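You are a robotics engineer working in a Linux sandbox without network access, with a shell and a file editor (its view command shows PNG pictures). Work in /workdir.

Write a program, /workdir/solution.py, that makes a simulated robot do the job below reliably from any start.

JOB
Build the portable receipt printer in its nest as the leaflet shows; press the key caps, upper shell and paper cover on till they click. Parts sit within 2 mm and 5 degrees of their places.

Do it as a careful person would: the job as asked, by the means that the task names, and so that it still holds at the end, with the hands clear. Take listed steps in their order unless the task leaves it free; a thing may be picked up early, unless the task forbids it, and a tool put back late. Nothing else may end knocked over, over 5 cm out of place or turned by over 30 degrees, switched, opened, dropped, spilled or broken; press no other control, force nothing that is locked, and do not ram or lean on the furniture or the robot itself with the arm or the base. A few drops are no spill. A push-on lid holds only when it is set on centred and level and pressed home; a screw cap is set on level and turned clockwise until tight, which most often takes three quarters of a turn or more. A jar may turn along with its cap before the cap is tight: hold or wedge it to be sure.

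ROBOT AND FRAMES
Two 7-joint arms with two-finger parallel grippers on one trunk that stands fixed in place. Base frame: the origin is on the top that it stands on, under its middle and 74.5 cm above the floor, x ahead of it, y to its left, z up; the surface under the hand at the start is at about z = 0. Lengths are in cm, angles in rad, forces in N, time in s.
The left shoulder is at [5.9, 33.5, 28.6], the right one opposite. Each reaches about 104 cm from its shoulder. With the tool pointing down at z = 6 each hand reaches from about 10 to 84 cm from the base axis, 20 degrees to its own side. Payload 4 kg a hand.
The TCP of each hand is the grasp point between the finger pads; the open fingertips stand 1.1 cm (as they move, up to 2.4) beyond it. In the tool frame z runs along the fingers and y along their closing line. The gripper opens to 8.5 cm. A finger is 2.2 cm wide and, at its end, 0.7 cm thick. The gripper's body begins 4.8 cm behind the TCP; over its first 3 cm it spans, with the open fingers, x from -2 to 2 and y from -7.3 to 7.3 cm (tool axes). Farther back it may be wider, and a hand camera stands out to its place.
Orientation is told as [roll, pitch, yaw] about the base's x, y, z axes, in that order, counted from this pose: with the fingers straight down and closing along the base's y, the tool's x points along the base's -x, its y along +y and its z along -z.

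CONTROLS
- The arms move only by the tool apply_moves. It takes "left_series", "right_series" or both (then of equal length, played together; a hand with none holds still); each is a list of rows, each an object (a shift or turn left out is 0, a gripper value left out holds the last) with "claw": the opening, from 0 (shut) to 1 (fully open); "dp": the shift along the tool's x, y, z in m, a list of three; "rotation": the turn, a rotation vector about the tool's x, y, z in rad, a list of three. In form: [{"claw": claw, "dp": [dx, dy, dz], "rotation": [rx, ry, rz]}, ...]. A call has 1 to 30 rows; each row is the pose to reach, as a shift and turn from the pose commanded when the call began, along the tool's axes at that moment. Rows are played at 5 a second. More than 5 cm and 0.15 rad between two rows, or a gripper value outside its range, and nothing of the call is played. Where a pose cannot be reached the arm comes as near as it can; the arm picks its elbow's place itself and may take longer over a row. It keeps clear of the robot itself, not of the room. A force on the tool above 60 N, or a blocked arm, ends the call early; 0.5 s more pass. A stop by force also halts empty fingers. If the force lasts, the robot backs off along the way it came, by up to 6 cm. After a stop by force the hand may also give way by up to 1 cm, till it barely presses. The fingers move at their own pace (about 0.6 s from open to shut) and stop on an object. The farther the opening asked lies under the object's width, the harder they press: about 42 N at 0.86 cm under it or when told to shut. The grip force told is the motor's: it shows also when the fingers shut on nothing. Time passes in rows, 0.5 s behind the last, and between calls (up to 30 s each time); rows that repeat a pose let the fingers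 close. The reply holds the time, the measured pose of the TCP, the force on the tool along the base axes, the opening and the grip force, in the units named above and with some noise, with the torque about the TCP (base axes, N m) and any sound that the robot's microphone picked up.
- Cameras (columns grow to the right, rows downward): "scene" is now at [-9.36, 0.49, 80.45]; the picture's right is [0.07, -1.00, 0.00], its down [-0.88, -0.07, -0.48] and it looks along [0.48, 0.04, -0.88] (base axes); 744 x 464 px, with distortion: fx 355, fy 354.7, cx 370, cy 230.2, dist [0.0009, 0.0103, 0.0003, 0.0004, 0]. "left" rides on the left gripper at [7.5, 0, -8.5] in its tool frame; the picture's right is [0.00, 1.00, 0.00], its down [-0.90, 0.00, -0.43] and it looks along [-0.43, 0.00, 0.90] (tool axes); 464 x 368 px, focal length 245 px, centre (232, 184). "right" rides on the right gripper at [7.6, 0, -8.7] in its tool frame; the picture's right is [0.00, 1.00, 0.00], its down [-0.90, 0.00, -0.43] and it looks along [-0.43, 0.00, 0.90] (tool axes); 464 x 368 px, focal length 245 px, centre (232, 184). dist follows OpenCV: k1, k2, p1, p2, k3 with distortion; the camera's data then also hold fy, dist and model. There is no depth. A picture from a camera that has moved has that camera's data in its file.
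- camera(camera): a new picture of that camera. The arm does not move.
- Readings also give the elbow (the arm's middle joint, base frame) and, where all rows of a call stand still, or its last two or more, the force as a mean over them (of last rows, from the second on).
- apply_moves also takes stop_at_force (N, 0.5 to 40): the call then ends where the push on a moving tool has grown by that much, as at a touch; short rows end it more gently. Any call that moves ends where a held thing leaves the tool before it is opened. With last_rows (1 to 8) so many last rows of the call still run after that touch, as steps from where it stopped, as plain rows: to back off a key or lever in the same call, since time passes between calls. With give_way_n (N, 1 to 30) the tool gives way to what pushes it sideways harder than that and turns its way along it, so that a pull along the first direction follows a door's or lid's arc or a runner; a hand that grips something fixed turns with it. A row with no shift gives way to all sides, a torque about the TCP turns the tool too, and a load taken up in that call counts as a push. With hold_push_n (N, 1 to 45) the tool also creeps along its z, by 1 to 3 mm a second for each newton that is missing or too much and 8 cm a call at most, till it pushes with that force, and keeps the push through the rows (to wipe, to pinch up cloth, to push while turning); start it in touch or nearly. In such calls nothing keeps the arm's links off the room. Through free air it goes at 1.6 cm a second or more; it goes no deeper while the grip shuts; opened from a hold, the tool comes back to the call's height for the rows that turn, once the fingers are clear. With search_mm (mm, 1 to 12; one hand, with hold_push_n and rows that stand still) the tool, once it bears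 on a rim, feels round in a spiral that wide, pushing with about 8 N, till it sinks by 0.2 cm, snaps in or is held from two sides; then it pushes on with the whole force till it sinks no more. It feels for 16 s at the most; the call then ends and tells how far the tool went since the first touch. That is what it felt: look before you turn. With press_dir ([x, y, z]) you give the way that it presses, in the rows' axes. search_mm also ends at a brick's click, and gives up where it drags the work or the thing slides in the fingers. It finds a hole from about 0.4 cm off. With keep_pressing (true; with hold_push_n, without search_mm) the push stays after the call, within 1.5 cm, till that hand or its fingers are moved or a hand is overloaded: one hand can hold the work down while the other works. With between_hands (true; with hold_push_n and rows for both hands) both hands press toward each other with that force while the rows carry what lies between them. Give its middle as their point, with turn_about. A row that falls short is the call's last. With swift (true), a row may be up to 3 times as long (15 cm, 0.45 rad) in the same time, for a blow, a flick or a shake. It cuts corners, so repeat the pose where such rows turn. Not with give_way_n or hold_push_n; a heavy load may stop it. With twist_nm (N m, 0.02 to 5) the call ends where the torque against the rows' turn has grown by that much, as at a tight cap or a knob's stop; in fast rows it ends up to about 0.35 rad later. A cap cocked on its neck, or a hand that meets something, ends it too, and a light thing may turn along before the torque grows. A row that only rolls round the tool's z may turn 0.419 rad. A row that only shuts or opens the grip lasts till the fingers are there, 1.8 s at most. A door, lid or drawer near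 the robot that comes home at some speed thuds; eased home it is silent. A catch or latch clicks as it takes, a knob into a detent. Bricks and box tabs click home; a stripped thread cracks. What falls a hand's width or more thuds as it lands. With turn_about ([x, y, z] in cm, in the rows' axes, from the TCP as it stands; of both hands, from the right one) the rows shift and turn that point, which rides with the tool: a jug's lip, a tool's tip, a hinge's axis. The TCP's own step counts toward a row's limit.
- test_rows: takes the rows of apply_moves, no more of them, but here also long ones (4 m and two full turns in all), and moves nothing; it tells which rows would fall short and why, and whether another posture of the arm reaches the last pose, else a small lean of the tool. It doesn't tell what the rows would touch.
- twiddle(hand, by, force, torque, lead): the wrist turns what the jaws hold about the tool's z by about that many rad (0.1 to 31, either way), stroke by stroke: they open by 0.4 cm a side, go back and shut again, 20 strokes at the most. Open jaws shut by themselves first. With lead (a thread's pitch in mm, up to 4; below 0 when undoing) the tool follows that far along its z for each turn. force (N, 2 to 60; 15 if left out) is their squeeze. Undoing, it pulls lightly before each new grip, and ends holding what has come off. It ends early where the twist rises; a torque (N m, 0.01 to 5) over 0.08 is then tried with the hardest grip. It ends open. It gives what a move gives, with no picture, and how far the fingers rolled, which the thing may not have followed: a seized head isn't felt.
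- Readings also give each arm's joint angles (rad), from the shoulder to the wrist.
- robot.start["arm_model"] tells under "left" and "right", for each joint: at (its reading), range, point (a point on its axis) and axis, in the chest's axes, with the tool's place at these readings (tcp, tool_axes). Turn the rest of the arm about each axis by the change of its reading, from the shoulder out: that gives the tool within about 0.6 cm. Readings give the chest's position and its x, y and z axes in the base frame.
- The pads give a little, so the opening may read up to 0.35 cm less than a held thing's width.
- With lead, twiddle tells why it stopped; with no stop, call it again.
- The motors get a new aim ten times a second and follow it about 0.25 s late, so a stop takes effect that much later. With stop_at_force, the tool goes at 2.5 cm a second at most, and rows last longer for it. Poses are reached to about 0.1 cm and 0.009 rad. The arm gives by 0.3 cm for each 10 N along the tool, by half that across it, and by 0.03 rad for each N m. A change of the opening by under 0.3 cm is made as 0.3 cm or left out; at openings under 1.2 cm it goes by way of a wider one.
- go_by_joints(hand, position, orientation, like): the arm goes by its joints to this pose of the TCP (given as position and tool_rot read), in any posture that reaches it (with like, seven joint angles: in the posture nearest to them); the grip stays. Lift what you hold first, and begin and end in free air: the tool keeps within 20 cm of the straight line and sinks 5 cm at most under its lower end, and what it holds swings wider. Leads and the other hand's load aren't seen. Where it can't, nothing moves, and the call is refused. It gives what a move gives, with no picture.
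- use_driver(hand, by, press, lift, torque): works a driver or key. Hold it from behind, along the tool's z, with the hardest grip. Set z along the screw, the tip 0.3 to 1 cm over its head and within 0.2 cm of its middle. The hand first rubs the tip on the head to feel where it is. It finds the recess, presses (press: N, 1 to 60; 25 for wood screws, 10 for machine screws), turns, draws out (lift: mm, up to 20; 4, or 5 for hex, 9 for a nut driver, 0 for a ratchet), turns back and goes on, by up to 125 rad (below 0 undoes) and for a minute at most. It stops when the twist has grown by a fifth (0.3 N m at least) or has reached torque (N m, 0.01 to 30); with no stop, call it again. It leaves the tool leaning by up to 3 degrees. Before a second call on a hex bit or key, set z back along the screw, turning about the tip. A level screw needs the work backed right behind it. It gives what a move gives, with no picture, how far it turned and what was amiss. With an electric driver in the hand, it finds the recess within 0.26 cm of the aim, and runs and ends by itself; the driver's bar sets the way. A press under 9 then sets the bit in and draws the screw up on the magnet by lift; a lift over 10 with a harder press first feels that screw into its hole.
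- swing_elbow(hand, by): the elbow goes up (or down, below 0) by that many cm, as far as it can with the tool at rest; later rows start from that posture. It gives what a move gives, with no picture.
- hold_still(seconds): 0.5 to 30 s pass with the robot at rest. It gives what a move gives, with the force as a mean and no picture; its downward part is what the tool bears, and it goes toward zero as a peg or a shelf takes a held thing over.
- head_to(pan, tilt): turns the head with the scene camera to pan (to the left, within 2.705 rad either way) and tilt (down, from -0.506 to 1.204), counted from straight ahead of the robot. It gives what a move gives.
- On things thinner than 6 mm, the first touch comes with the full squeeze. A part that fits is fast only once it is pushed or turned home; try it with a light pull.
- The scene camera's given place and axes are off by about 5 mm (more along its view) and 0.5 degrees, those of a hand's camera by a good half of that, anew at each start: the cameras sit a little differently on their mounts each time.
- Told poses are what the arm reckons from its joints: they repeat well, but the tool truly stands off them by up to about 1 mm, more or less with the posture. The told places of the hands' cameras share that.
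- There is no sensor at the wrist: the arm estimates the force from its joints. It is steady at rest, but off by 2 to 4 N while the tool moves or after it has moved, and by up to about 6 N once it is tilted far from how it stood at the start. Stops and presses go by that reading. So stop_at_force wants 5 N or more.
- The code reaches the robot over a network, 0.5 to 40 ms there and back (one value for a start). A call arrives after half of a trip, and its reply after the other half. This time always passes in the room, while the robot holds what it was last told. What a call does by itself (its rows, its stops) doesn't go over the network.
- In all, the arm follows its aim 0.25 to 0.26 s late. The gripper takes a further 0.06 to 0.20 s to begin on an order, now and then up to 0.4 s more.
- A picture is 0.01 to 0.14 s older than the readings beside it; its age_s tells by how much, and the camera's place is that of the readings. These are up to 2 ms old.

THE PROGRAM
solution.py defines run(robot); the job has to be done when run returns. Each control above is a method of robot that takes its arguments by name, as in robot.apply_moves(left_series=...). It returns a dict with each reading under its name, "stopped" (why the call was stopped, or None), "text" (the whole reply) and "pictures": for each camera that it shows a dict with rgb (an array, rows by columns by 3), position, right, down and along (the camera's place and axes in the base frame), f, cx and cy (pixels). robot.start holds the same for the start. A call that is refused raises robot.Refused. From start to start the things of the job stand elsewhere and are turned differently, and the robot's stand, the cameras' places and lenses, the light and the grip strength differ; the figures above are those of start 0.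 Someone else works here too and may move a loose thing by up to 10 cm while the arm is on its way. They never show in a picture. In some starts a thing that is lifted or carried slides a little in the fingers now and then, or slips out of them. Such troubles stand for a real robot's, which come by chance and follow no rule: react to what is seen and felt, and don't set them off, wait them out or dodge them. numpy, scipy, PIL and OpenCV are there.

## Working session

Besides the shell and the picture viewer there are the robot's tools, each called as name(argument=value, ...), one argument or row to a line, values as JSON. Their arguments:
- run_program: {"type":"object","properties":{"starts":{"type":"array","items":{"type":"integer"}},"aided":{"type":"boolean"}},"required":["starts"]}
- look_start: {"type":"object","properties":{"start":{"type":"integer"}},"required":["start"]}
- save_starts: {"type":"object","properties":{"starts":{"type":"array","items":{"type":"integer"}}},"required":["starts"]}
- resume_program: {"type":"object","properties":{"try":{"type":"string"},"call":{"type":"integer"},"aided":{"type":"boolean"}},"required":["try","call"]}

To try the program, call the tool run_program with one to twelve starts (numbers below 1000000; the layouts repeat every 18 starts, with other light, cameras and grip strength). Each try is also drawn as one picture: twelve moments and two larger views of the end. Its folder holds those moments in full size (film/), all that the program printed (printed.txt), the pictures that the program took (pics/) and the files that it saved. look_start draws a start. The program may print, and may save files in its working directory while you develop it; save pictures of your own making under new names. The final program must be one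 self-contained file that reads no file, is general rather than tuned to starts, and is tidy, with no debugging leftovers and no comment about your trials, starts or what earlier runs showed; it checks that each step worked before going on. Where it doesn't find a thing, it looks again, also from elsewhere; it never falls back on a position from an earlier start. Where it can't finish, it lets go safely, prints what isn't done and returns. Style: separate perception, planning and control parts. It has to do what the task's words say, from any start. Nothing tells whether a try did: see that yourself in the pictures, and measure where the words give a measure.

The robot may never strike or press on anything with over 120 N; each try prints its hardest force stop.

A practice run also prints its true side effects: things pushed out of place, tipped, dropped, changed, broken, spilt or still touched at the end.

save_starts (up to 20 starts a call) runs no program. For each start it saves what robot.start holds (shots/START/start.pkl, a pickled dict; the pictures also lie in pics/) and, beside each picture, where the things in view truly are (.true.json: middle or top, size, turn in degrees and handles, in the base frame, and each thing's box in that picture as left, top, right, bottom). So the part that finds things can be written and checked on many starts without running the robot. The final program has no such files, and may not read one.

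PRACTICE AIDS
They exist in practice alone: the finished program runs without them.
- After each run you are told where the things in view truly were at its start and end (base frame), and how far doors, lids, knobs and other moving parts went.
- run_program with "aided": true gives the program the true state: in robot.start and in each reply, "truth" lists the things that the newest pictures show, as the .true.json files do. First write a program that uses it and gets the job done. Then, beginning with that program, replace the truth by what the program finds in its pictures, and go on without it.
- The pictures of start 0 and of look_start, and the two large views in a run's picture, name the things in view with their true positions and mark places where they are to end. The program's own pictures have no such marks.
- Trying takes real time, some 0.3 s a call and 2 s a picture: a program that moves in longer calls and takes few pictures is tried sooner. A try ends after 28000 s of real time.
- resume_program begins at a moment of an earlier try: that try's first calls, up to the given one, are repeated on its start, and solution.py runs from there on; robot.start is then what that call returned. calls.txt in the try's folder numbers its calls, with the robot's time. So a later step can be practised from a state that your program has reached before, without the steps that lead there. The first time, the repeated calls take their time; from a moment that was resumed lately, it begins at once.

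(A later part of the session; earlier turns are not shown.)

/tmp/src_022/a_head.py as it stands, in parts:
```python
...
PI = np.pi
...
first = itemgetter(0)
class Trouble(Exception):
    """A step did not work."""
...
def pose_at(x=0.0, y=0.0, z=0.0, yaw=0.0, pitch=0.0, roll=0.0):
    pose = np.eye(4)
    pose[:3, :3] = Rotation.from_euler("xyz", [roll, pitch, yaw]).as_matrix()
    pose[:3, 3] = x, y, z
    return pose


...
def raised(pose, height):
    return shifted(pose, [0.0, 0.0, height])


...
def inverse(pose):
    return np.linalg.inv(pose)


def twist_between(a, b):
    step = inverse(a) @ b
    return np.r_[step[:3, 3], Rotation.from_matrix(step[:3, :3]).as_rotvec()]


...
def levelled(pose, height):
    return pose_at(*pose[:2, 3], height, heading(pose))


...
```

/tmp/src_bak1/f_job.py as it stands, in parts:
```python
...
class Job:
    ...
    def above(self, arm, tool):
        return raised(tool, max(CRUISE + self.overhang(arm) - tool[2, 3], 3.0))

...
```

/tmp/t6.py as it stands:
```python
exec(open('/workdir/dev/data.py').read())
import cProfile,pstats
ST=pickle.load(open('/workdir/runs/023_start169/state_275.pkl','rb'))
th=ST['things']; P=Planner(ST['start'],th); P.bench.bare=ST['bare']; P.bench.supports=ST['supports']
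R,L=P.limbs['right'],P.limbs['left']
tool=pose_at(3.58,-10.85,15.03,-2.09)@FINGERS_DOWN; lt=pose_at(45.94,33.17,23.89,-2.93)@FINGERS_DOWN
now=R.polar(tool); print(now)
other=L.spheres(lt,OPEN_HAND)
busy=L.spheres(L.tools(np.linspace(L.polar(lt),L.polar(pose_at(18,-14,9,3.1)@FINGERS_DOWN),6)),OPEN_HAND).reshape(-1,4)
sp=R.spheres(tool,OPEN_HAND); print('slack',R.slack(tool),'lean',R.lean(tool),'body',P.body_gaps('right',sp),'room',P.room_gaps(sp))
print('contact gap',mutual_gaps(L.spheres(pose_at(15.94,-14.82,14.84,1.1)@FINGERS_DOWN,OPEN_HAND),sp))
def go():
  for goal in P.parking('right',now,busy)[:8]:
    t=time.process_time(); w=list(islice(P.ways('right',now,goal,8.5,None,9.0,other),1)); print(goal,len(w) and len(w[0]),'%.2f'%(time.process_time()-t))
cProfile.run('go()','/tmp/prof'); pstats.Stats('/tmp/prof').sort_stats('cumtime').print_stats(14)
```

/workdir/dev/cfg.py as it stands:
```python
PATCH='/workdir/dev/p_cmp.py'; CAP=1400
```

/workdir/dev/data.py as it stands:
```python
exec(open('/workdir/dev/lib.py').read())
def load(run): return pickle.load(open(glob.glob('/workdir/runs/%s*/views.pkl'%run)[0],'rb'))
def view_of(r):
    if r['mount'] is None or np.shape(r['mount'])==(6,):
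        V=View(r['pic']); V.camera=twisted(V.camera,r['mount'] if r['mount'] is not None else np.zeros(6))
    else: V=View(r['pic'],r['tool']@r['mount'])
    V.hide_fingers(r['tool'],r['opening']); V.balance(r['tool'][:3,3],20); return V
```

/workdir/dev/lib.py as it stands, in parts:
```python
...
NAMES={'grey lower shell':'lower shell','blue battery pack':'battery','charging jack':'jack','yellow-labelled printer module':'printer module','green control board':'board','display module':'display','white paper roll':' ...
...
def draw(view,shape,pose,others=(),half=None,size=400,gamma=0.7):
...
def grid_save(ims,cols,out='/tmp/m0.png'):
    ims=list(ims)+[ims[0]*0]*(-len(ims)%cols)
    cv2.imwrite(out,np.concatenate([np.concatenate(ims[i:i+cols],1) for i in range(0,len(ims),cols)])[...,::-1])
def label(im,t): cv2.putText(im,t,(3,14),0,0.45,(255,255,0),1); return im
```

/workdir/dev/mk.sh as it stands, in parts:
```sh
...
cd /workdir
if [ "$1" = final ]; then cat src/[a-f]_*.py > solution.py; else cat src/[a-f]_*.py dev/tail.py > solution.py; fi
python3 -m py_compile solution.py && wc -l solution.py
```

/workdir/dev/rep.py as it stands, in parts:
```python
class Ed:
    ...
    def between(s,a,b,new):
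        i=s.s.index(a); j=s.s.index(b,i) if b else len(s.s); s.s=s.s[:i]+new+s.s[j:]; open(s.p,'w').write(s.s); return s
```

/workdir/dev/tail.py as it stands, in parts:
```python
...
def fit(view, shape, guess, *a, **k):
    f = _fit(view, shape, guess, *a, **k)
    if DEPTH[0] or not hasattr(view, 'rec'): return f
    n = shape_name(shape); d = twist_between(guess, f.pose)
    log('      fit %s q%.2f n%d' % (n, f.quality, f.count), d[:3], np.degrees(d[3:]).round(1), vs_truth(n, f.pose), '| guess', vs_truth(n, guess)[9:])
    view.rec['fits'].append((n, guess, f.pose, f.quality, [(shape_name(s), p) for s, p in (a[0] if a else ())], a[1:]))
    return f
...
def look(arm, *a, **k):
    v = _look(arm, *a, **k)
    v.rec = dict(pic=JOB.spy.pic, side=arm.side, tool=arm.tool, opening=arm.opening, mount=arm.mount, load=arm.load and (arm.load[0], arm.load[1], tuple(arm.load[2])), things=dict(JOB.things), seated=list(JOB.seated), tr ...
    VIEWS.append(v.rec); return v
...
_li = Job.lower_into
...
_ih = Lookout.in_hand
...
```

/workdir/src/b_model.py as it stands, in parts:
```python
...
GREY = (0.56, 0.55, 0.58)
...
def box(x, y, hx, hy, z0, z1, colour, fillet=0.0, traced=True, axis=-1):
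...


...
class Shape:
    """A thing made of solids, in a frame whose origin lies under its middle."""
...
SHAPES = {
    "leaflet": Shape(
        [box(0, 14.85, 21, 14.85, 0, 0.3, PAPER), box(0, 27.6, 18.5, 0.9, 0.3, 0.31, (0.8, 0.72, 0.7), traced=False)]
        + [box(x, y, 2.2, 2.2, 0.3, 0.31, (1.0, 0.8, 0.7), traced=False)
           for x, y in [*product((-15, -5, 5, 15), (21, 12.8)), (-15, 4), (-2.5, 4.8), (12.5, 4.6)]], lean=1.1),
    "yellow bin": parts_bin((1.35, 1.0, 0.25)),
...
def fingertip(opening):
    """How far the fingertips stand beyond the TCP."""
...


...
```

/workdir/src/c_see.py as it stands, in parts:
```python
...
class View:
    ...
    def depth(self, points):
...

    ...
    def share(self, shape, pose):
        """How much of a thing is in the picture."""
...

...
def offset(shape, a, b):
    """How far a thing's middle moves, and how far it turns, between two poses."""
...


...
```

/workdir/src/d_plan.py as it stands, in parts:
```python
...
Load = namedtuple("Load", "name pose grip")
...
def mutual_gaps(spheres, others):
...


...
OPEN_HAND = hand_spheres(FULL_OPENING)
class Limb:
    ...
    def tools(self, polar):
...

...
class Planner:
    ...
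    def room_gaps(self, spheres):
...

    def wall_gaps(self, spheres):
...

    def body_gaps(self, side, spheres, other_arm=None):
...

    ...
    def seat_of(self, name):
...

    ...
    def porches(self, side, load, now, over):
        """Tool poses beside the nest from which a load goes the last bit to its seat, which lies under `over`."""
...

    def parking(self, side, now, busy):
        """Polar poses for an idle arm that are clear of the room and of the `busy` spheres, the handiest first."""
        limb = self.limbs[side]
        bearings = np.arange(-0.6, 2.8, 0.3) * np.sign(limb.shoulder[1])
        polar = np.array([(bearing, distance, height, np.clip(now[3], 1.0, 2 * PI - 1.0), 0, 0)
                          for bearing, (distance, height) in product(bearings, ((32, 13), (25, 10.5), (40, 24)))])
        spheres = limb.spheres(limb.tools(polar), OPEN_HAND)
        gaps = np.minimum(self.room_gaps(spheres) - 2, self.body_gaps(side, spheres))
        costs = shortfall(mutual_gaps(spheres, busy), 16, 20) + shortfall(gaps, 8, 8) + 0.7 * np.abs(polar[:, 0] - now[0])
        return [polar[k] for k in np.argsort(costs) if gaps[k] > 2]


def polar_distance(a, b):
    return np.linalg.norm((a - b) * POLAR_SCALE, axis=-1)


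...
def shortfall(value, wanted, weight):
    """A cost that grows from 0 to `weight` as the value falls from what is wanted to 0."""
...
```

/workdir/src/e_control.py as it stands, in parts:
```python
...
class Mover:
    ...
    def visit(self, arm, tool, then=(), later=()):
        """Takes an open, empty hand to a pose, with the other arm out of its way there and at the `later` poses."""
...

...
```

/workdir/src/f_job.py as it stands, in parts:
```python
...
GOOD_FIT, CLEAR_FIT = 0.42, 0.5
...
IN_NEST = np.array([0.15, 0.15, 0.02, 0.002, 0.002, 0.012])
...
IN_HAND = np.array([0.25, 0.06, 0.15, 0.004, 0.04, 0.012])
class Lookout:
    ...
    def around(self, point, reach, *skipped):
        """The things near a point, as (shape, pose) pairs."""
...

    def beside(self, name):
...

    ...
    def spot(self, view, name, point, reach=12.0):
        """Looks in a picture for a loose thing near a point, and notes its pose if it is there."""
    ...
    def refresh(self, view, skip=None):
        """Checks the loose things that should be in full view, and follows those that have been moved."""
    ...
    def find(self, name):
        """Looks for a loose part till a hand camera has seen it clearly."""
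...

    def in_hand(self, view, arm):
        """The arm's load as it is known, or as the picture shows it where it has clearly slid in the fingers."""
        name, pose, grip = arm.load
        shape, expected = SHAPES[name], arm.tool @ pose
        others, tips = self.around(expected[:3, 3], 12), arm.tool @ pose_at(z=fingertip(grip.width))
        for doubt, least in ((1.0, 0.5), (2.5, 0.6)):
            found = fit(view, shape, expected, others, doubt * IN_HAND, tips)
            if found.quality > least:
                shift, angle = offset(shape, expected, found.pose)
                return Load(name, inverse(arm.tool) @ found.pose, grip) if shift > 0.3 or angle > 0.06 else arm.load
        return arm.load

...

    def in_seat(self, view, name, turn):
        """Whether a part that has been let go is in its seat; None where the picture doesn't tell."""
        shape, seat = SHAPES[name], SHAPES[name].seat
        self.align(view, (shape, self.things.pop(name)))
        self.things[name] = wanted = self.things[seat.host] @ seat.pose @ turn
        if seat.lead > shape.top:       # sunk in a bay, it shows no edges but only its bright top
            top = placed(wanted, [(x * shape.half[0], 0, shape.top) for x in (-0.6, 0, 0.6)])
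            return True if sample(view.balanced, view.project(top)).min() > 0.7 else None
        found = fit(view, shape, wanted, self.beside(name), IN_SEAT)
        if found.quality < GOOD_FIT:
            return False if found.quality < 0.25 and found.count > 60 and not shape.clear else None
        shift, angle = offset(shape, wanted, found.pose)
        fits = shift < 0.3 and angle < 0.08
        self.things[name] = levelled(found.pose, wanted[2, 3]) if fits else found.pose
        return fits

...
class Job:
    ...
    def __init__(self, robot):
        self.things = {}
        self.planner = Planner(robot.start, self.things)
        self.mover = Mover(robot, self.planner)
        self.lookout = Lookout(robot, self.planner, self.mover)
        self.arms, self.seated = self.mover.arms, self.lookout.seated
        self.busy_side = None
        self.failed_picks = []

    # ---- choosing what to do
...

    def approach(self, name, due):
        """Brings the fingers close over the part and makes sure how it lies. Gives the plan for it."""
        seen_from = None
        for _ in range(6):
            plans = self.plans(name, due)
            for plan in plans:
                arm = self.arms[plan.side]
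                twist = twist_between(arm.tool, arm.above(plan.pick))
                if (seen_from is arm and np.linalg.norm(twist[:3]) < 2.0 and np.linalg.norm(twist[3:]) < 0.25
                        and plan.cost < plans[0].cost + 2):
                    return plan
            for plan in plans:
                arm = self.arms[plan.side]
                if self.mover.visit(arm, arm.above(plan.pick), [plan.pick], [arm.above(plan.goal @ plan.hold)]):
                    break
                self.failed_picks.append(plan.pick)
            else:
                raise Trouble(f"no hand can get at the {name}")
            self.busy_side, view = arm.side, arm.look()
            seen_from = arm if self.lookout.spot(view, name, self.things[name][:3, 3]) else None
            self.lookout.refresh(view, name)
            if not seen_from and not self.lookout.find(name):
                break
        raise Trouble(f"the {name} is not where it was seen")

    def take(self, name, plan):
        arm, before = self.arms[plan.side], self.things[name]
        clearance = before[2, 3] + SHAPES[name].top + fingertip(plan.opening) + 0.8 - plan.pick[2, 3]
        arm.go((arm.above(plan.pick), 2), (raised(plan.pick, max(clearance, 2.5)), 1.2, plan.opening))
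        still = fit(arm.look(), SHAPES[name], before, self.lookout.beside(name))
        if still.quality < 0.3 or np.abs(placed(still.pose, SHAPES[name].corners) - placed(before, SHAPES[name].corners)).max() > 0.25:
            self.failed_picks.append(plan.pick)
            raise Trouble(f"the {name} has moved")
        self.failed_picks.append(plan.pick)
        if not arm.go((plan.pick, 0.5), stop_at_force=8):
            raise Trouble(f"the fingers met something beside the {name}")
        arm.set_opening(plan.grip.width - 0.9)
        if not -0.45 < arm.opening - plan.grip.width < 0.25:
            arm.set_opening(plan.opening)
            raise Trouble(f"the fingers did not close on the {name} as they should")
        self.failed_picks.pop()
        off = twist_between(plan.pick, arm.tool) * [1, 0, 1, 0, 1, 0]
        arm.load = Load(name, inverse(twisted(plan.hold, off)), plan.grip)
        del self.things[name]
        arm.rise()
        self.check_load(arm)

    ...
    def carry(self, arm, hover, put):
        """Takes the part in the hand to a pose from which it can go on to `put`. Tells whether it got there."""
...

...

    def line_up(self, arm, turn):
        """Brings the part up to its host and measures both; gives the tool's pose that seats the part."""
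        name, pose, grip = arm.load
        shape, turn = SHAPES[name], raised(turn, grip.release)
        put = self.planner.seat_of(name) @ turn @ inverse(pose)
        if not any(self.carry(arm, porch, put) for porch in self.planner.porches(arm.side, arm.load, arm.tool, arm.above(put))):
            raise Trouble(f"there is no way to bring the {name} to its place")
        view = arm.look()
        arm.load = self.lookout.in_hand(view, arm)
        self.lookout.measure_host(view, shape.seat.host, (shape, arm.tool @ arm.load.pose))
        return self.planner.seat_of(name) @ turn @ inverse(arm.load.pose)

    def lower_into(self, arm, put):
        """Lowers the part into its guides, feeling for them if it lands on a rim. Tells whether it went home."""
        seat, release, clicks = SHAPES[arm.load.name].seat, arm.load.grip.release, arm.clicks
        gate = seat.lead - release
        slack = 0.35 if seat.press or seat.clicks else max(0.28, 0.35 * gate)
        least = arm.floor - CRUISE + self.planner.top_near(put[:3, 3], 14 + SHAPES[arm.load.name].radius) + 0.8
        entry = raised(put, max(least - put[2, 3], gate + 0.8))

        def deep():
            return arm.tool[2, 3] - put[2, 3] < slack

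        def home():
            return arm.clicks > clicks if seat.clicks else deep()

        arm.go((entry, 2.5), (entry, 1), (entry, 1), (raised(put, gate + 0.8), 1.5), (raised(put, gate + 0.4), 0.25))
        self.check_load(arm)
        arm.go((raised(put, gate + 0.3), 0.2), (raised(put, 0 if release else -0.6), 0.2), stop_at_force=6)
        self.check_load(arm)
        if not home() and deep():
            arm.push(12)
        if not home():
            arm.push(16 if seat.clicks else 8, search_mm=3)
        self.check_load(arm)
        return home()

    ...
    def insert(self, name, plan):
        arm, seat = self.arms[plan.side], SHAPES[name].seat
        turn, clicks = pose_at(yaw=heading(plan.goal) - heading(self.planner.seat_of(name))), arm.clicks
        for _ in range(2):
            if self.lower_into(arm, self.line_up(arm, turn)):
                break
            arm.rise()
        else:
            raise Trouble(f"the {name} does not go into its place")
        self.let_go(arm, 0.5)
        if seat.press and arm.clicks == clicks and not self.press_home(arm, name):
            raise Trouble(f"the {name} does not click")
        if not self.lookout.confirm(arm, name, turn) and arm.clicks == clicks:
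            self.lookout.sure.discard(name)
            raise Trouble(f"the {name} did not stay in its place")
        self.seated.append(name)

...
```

```bash
cd /workdir && grep -h -B8 -A3 "left the\|slipped out" runs/0{16,18,22,23}_*/log.txt | grep "slipped out" | sort | uniq -c; for f in runs/0{16,18,22,23}_*/log.txt; do grep -H "left the" $f | cut -c1-150; done
```

```text
      1    TROUBLE in insert the cover slipped out of the fingers
      1    TROUBLE in insert the jack slipped out of the fingers
      1    TROUBLE in insert the lower shell slipped out of the fingers
      1    TROUBLE in insert the red cap slipped out of the fingers
      1    TROUBLE in insert the roll slipped out of the fingers
      2    TROUBLE in insert the upper shell slipped out of the fingers
      1    TROUBLE in set_down the cover slipped out of the fingers
      1    TROUBLE in set_down the printer module slipped out of the fingers
      1    TROUBLE in take the battery slipped out of the fingers
      1    TROUBLE in take the lower shell slipped out of the fingers
runs/016_start127/log.txt:  [279] 447.8 r n6  [43.79, -21.8, 3.3] yaw 2.36 F [0.0, 0.5, 1.2] o 6.08 j 0.7 0.7 0.6 -0.4 stopped in row 6 (right hand): 
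runs/016_start127/log.txt:  [309] 483.1 r n9  [43.8, -21.82, 9.03] yaw 2.36 F [0.1, -1.1, 0.6] o 6.08 j 0.8 0.6 0.7 -0.5 stopped in row 9 (right hand)
runs/016_start128/log.txt:  [98] 183.9 r n14  [19.94, 13.97, 10.02] yaw 2.62 F [0.5, 1.6, -0.2] o 2.81 j 1.4 0.7 0.2 -1.7 stopped in row 5 (right hand
runs/016_start128/log.txt:  [258] 421.0 l n10  [27.83, -10.63, 9.34] yaw -0.38 F [-0.3, 0.1, -0.5] o 6.08 j 0.8 0.7 -0.6 2.0 stopped in row 6 (left ha
runs/016_start132/log.txt:  [102] 178.7 l n19  [43.82, 22.56, 10.61] yaw -1.46 F [-0.8, -1.1, -1.1] o 6.0 j 0.8 0.6 0.8 -1.4 stopped in row 6 (left ha
runs/018_start147/log.txt:  [172] 286.8 l n8  [24.91, -3.73, 9.42] yaw -1.56 F [-0.1, 0.5, -0.5] o 0.28 j 1.5 0.6 0.6 -2.2 stopped in row 7 (left hand
runs/018_start148/log.txt:  [259] 443.6 l n2  [41.62, -12.78, 4.48] yaw 3.00 F [-0.3, -0.1, 0.7] o 5.57 j 1.1 0.9 0.3 -0.6 stopped in row 2 (left hand
runs/018_start148/log.txt:  [295] 489.6 l n9  [30.07, -9.67, 10.85] yaw -0.42 F [-0.6, 0.2, 0.3] o 4.79 j 0.7 0.7 -0.6 2.1 stopped in row 5 (left hand
runs/018_start155/log.txt:  [233] 381.4 r n18  [39.98, 2.7, 9.45] yaw 2.64 F [2.1, 1.1, 0.4] o 6.12 j 1.1 0.7 0.5 -1.0 stopped in row 14 (right hand):
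runs/022_start165/log.txt:  [99] 189.3 r n5  [16.21, 26.37, 9.82] yaw 2.00 F [0.4, 0.1, -0.5] o 2.81 j 1.4 0.9 -0.1 -2.6 stopped in row 5 (right hand)
runs/022_start169/log.txt:  [65] 289.8 l n17  [19.36, 10.37, 9.52] yaw 2.34 F [-0.8, -1.7, 2.4] o 0.44 j 1.1 0.3 0.1 -0.2 stopped in row 17 (left hand
runs/022_start170/log.txt:  [114] 213.5 l n17  [25.5, 34.71, 10.1] yaw -2.35 F [-1.1, -1.1, -0.9] o 4.64 j -0.1 0.5 0.4 0.0 stopped in row 17 (left ha
runs/022_start171/log.txt:  [221] 342.7 l n28  [36.54, -3.67, 10.37] yaw -3.12 F [-0.2, -0.8, -0.2] o 5.4 j 0.9 0.6 0.0 -0.9 stopped in row 3 (left ha
runs/023_start169/log.txt:  [48] 246.7 l n6  [30.55, 16.95, 9.54] yaw 2.63 F [-0.9, 1.3, 1.1] o 0.0 j 0.7 0.3 0.2 0.1 stopped in row 6 (left hand): th
runs/023_start169/log.txt:  [67] 274.1 l n10  [25.84, 12.08, 9.7] yaw 2.36 F [0.7, -1.1, -1.1] o 0.0 j 0.9 0.3 0.1 0.1 stopped in row 1 (left hand): t
runs/023_start169/log.txt:  [288] 638.1 r n30  [20.36, -14.13, 10.79] yaw -1.68 F [-0.6, 1.7, 0.0] o 3.72 j 0.7 0.2 -0.2 0.5 stopped in row 24 (right 
```

```bash
cd /workdir && python3 - <<'E'
exec(open('/workdir/dev/data.py').read())
ims=[]
for run,name in (('022_start169','jack'),('022_start171','upper shell'),('023_start167','lower shell')):
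    R=load(run); sh=SHAPES[name]; ks=[]
    for k,r in enumerate(R):
        t=[t for t in (r['truth'] or []) if NAMES.get(t['name'])==name]
        if t and t[0].get('tilt'): ks.append((k,t[0]))
    print(run,name,[k for k,_ in ks][:40],ks[0][1] if ks else None)
    n=0
    for k,t in ks:
        V=view_of(R[k]); p=pose_at(*t['centre'],np.radians(t['yaw']))@pose_at(*-sh.middle)
        if V.share(sh,p)>0.8 and V.depth(p[:3,3])<30 and n<4:
            im=draw(V,Shape([box(0,0,.1,.1,0,.1,GREY)]),pose_at(*t['centre']),half=max(3.5,sh.radius*1.15),size=330); ims.append(label(im,'%s %d'%(run,k))); n+=1
grid_save(ims,4)
E
```

```text
022_start169 jack [16, 17, 18, 19, 20, 21, 22, 23, 24, 25, 26, 31, 52, 53, 54, 55, 56, 57, 58, 59, 60, 61] {'name': 'charging jack', 'centre': [20.7, 11.0, 2.0], 'size': [2.2, 1.3, 1.1], 'yaw': -137.0, 'tilt': 91, 'foot_top_z': [1.1, 3.0]}
022_start171 upper shell [] None
023_start167 lower shell [29, 30, 31, 32, 33, 34, 35, 36, 37] {'name': 'grey lower shell', 'centre': [13.3, 12.0, 7.5], 'size': [8.8, 15.0, 2.8], 'yaw': 90.0, 'tilt': 5, 'foot_top_z': [5.4, 9.7]}
```

View /tmp/m0.png

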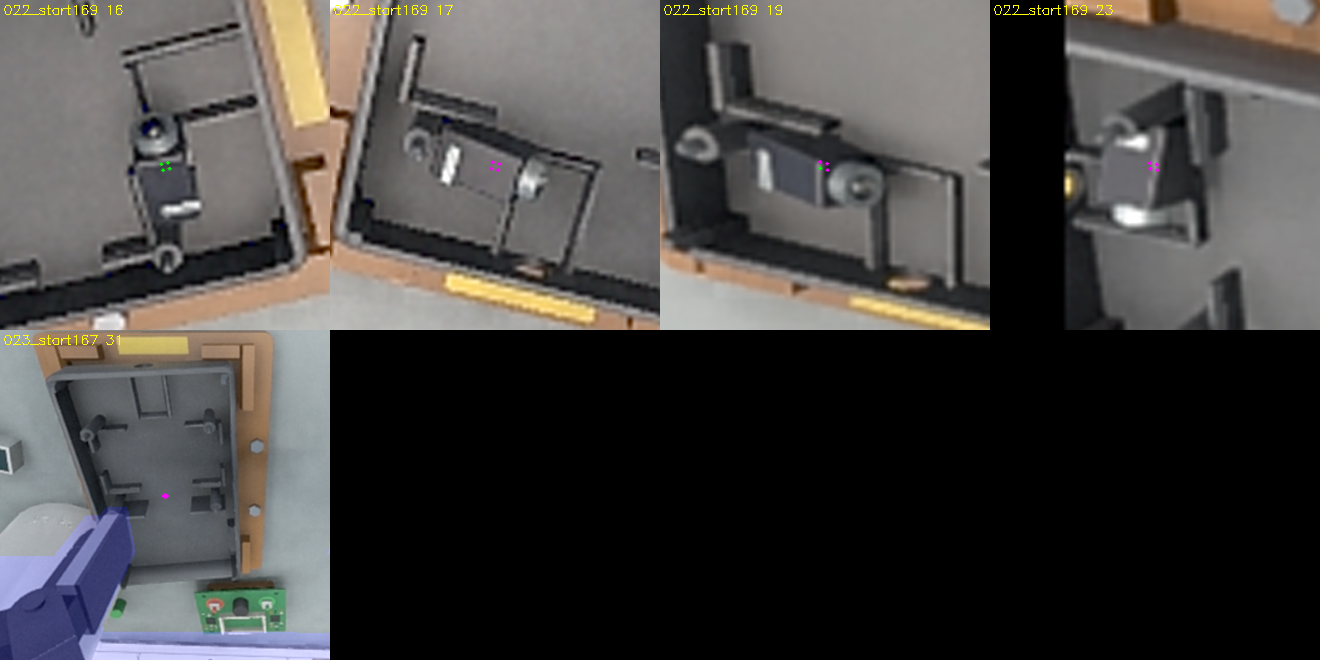

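```bash
cd /workdir && python3 - <<'E'
exec(open('dev/rep.py').read())
Ed('d_plan.py').between('    def parking(self','\n\ndef polar_distance','''    def parking(self, side, now, busy):
        """Polar poses for an idle arm that are clear of the room and of the `busy` spheres, the handiest first."""
        limb, bearings, stances = self.limbs[side], np.linspace(-2.7, 2.7, 19), ((32, 13), (25, 10.5), (40, 24))
        polar = np.array([(bearing, distance, height, np.clip(now[3], 1.0, 2 * PI - 1.0), 0, 0)
                          for bearing, (distance, height) in product(bearings, stances)])
        spheres = limb.spheres(limb.tools(polar), OPEN_HAND)
        gaps = np.minimum(self.room_gaps(spheres) - 2, self.body_gaps(side, spheres))
        sectors = np.cumsum(self.wall_gaps(spheres).reshape(len(bearings), -1).max(1) < -2)     # the wall parts them
        in_sector = np.repeat(sectors == sectors[np.abs(bearings - now[0]).argmin()], len(stances))
        costs = (shortfall(mutual_gaps(spheres, busy), 16, 20) + shortfall(gaps, 8, 8) + 0.7 * np.abs(polar[:, 0] - now[0])
                 + 3 * (polar[:, 0] * np.sign(limb.shoulder[1]) < -0.7))
        return [polar[k] for k in np.argsort(costs) if gaps[k] > 2 and in_sector[k]]
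''')
e=Ed('f_job.py')
e.between('    def in_hand(self','    def in_seat(self','''    def in_hand(self, arm):
        """The arm's load as it is known, or as a picture shows it where it has clearly slid in the fingers."""
        name, pose, grip = arm.load
        shape, expected = SHAPES[name], arm.tool @ pose
        if shape.radius < 4 or shape.clear:     # such a part shows too few edges between the fingers
            return arm.load
        view, others, tips = arm.look(), self.around(expected[:3, 3], 12), arm.tool @ pose_at(z=fingertip(grip.width))
        for doubt, least in ((1.0, 0.55), (2.5, 0.6)):
            found = fit(view, shape, expected, others, doubt * IN_HAND, tips)
            if found.quality > least and found.count > 40:
                shift, angle = offset(shape, expected, found.pose)
                return Load(name, inverse(arm.tool) @ found.pose, grip) if shift > 0.25 or angle > 0.04 else arm.load
        return arm.load

    def align(self, view, *bodies):
        """Measures the nest together with all that is in it. The bodies, (shape, pose) pairs, may hide some of that."""
        nest, group = self.things["nest"], ["nest", *self.seated]
        riders = [(SHAPES[name], self.things[name]) for name in self.seated]
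        found = fit(view, SHAPES["nest"], nest, [*bodies, *self.around(nest[:3, 3], 14, *group)], IN_NEST, riders=riders)
        if found.quality > GOOD_FIT:
            change = levelled(found.pose, nest[2, 3]) @ inverse(nest)
            self.things.update({name: change @ self.things[name] for name in group})

    def measure_host(self, view, host):
        self.align(view)
        found = fit(view, SHAPES[host], self.things[host], self.beside(host), 0.4 * IN_NEST)
        if found.quality > GOOD_FIT and found.count > 50:
            self.things[host] = levelled(found.pose, self.things[host][2, 3])

''')
e('''        if found.quality < GOOD_FIT:
            return False if found.quality < 0.25 and found.count > 60 and not shape.clear else None
''','''        if found.quality < 0.58 * found.count / (found.count + 4) or found.count < 8:
            return False if found.quality < 0.5 and found.count > 60 else None
''')
e.between('    def approach(self','    def take(self','''    def preview(self, name, plan):
        """Measures the part's host with the hand that is to seat it, held as it will be then. Tells whether it could."""
        arm, put = self.arms[plan.side], plan.goal @ plan.hold
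        if plan.side in self.previews and np.linalg.norm(twist_between(self.previews[plan.side], put)[3:]) < 0.8:
            return True
        if not self.mover.visit(arm, arm.above(raised(put, 3.0)), [put], [arm.above(plan.pick)]):
            return False
        self.lookout.measure_host(arm.look(), SHAPES[name].seat.host)
        self.previews = {plan.side: put}
        return True

    def approach(self, name, due):
        """Brings the fingers close over the part and makes sure how it lies. Gives the plan for it."""
        seen_from, self.previews = None, {}
        for _ in range(6):
            plans = self.plans(name, due)
            for plan in plans:
                arm = self.arms[plan.side]
                twist = twist_between(arm.tool, arm.above(plan.pick))
                if (seen_from is arm and np.linalg.norm(twist[:3]) < 2.0 and np.linalg.norm(twist[3:]) < 0.25
                        and plan.cost < plans[0].cost + 2 and (not plan.final or self.previewed(plan))):
                    return plan
            for plan in plans:
                arm = self.arms[plan.side]
                if ((not plan.final or self.preview(name, plan))
                        and self.mover.visit(arm, arm.above(plan.pick), [plan.pick], [arm.above(plan.goal @ plan.hold)])):
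                    break
                self.failed_picks.append(plan.pick)
            else:
                raise Trouble(f"no hand can get at the {name}")
            self.busy_side, view = arm.side, arm.look()
            seen_from = arm if self.lookout.spot(view, name, self.things[name][:3, 3]) else None
            self.lookout.refresh(view, name)
            if not seen_from and not self.lookout.find(name):
                break
        raise Trouble(f"the {name} is not where it was seen")

''')
e('''    def preview(self, name, plan):
        """Measures the part's host with the hand that is to seat it, held as it will be then. Tells whether it could."""
        arm, put = self.arms[plan.side], plan.goal @ plan.hold
        if plan.side in self.previews and np.linalg.norm(twist_between(self.previews[plan.side], put)[3:]) < 0.8:
            return True
        if not self.mover.visit(arm, arm.above(raised(put, 3.0)), [put], [arm.above(plan.pick)]):
            return False
        self.lookout.measure_host(arm.look(), SHAPES[name].seat.host)
        self.previews = {plan.side: put}
        return True
''','''    def prepared(self, plan):
        """Whether a part's host has been measured by the hand that is to seat it, held much as it will be then."""
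        side, put = self.previewed
        return not plan.final or (side == plan.side and np.linalg.norm(twist_between(put, plan.goal @ plan.hold)[3:]) < 0.8)

    def prepare(self, name, plan):
        arm, put = self.arms[plan.side], plan.goal @ plan.hold
        if not self.prepared(plan) and self.mover.visit(arm, arm.above(raised(put, 3.0)), [put], [arm.above(plan.pick)]):
            self.lookout.measure_host(arm.look(), SHAPES[name].seat.host)
            self.previewed = plan.side, put
        return self.prepared(plan)
''')
e("seen_from, self.previews = None, {}","seen_from, self.previewed = None, (None, None)")
e("and (not plan.final or self.previewed(plan))):","and self.prepared(plan)):")
e("""                if ((not plan.final or self.preview(name, plan))
                        and self.mover.visit(arm, arm.above(plan.pick), [plan.pick], [arm.above(plan.goal @ plan.hold)])):
""","""                later = [arm.above(plan.goal @ plan.hold)]
                if self.prepare(name, plan) and self.mover.visit(arm, arm.above(plan.pick), [plan.pick], later):
""")
e("""        self.busy_side = None
""","""        self.busy_side = None
        self.previewed = None, None
""")
e.between('    def line_up(self','    def lower_into(self','''    def line_up(self, arm, turn):
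        """Brings the part up to the nest and checks how it sits in the hand; gives the tool's pose that seats it."""
        name, pose, grip = arm.load
        goal = raised(self.planner.seat_of(name) @ turn, grip.release)
        put = goal @ inverse(pose)
        if not any(self.carry(arm, porch, put) for porch in self.planner.porches(arm.side, arm.load, arm.tool, arm.above(put))):
            raise Trouble(f"there is no way to bring the {name} to its place")
        arm.load = self.lookout.in_hand(arm)
        return goal @ inverse(arm.load.pose)

''')
e("def lower_into(self, arm, put):","def lower_into(self, arm, put, search):")
e("search_mm=3)","search_mm=search)")
e("""        for _ in range(2):
            if self.lower_into(arm, self.line_up(arm, turn)):""","""        for search in (3, 6):
            if self.lower_into(arm, self.line_up(arm, turn), search):""")
s=open('dev/tail.py').read()
s=s.replace("def lower_into(self, arm, put):\n    r = _li(self, arm, put)","def lower_into(self, arm, put, *a):\n    r = _li(self, arm, put, *a)")
s=s.replace("def in_hand(self, view, arm):\n    r = _ih(self, view, arm)","def in_hand(self, arm):\n    r = _ih(self, arm)")
open('dev/tail.py','w').write(s)
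E
echo "CAP=1400" > dev/cfg.py; bash dev/mk.sh; python3 /tmp/t6.py 2>&1 | head -12
```

```text
2056 solution.py
[ 1.679 22.281 15.03   2.514  0.     0.   ]
slack 3.6949746951645075 lean 2.582513131232206 body 3.470803063023884 room 18.64811463455215
contact gap -2.090600504878467
[ 2.7   32.    13.     2.514  0.     0.   ] 12 0.94
[ 2.7   40.    24.     2.514  0.     0.   ] 28 0.98
[ 2.7   25.    10.5    2.514  0.     0.   ] 11 0.70
[ 2.4   32.    13.     2.514  0.     0.   ] 25 0.31
[ 2.4   25.    10.5    2.514  0.     0.   ] 24 0.29
[ 2.4   40.    24.     2.514  0.     0.   ] 25 0.84
[ 1.5   40.    24.     2.514  0.     0.   ] 8 0.32
[ 0.9   40.    24.     2.514  0.     0.   ] 9 0.17
Fri Dec 25 10:16:28 2026    /tmp/prof
```

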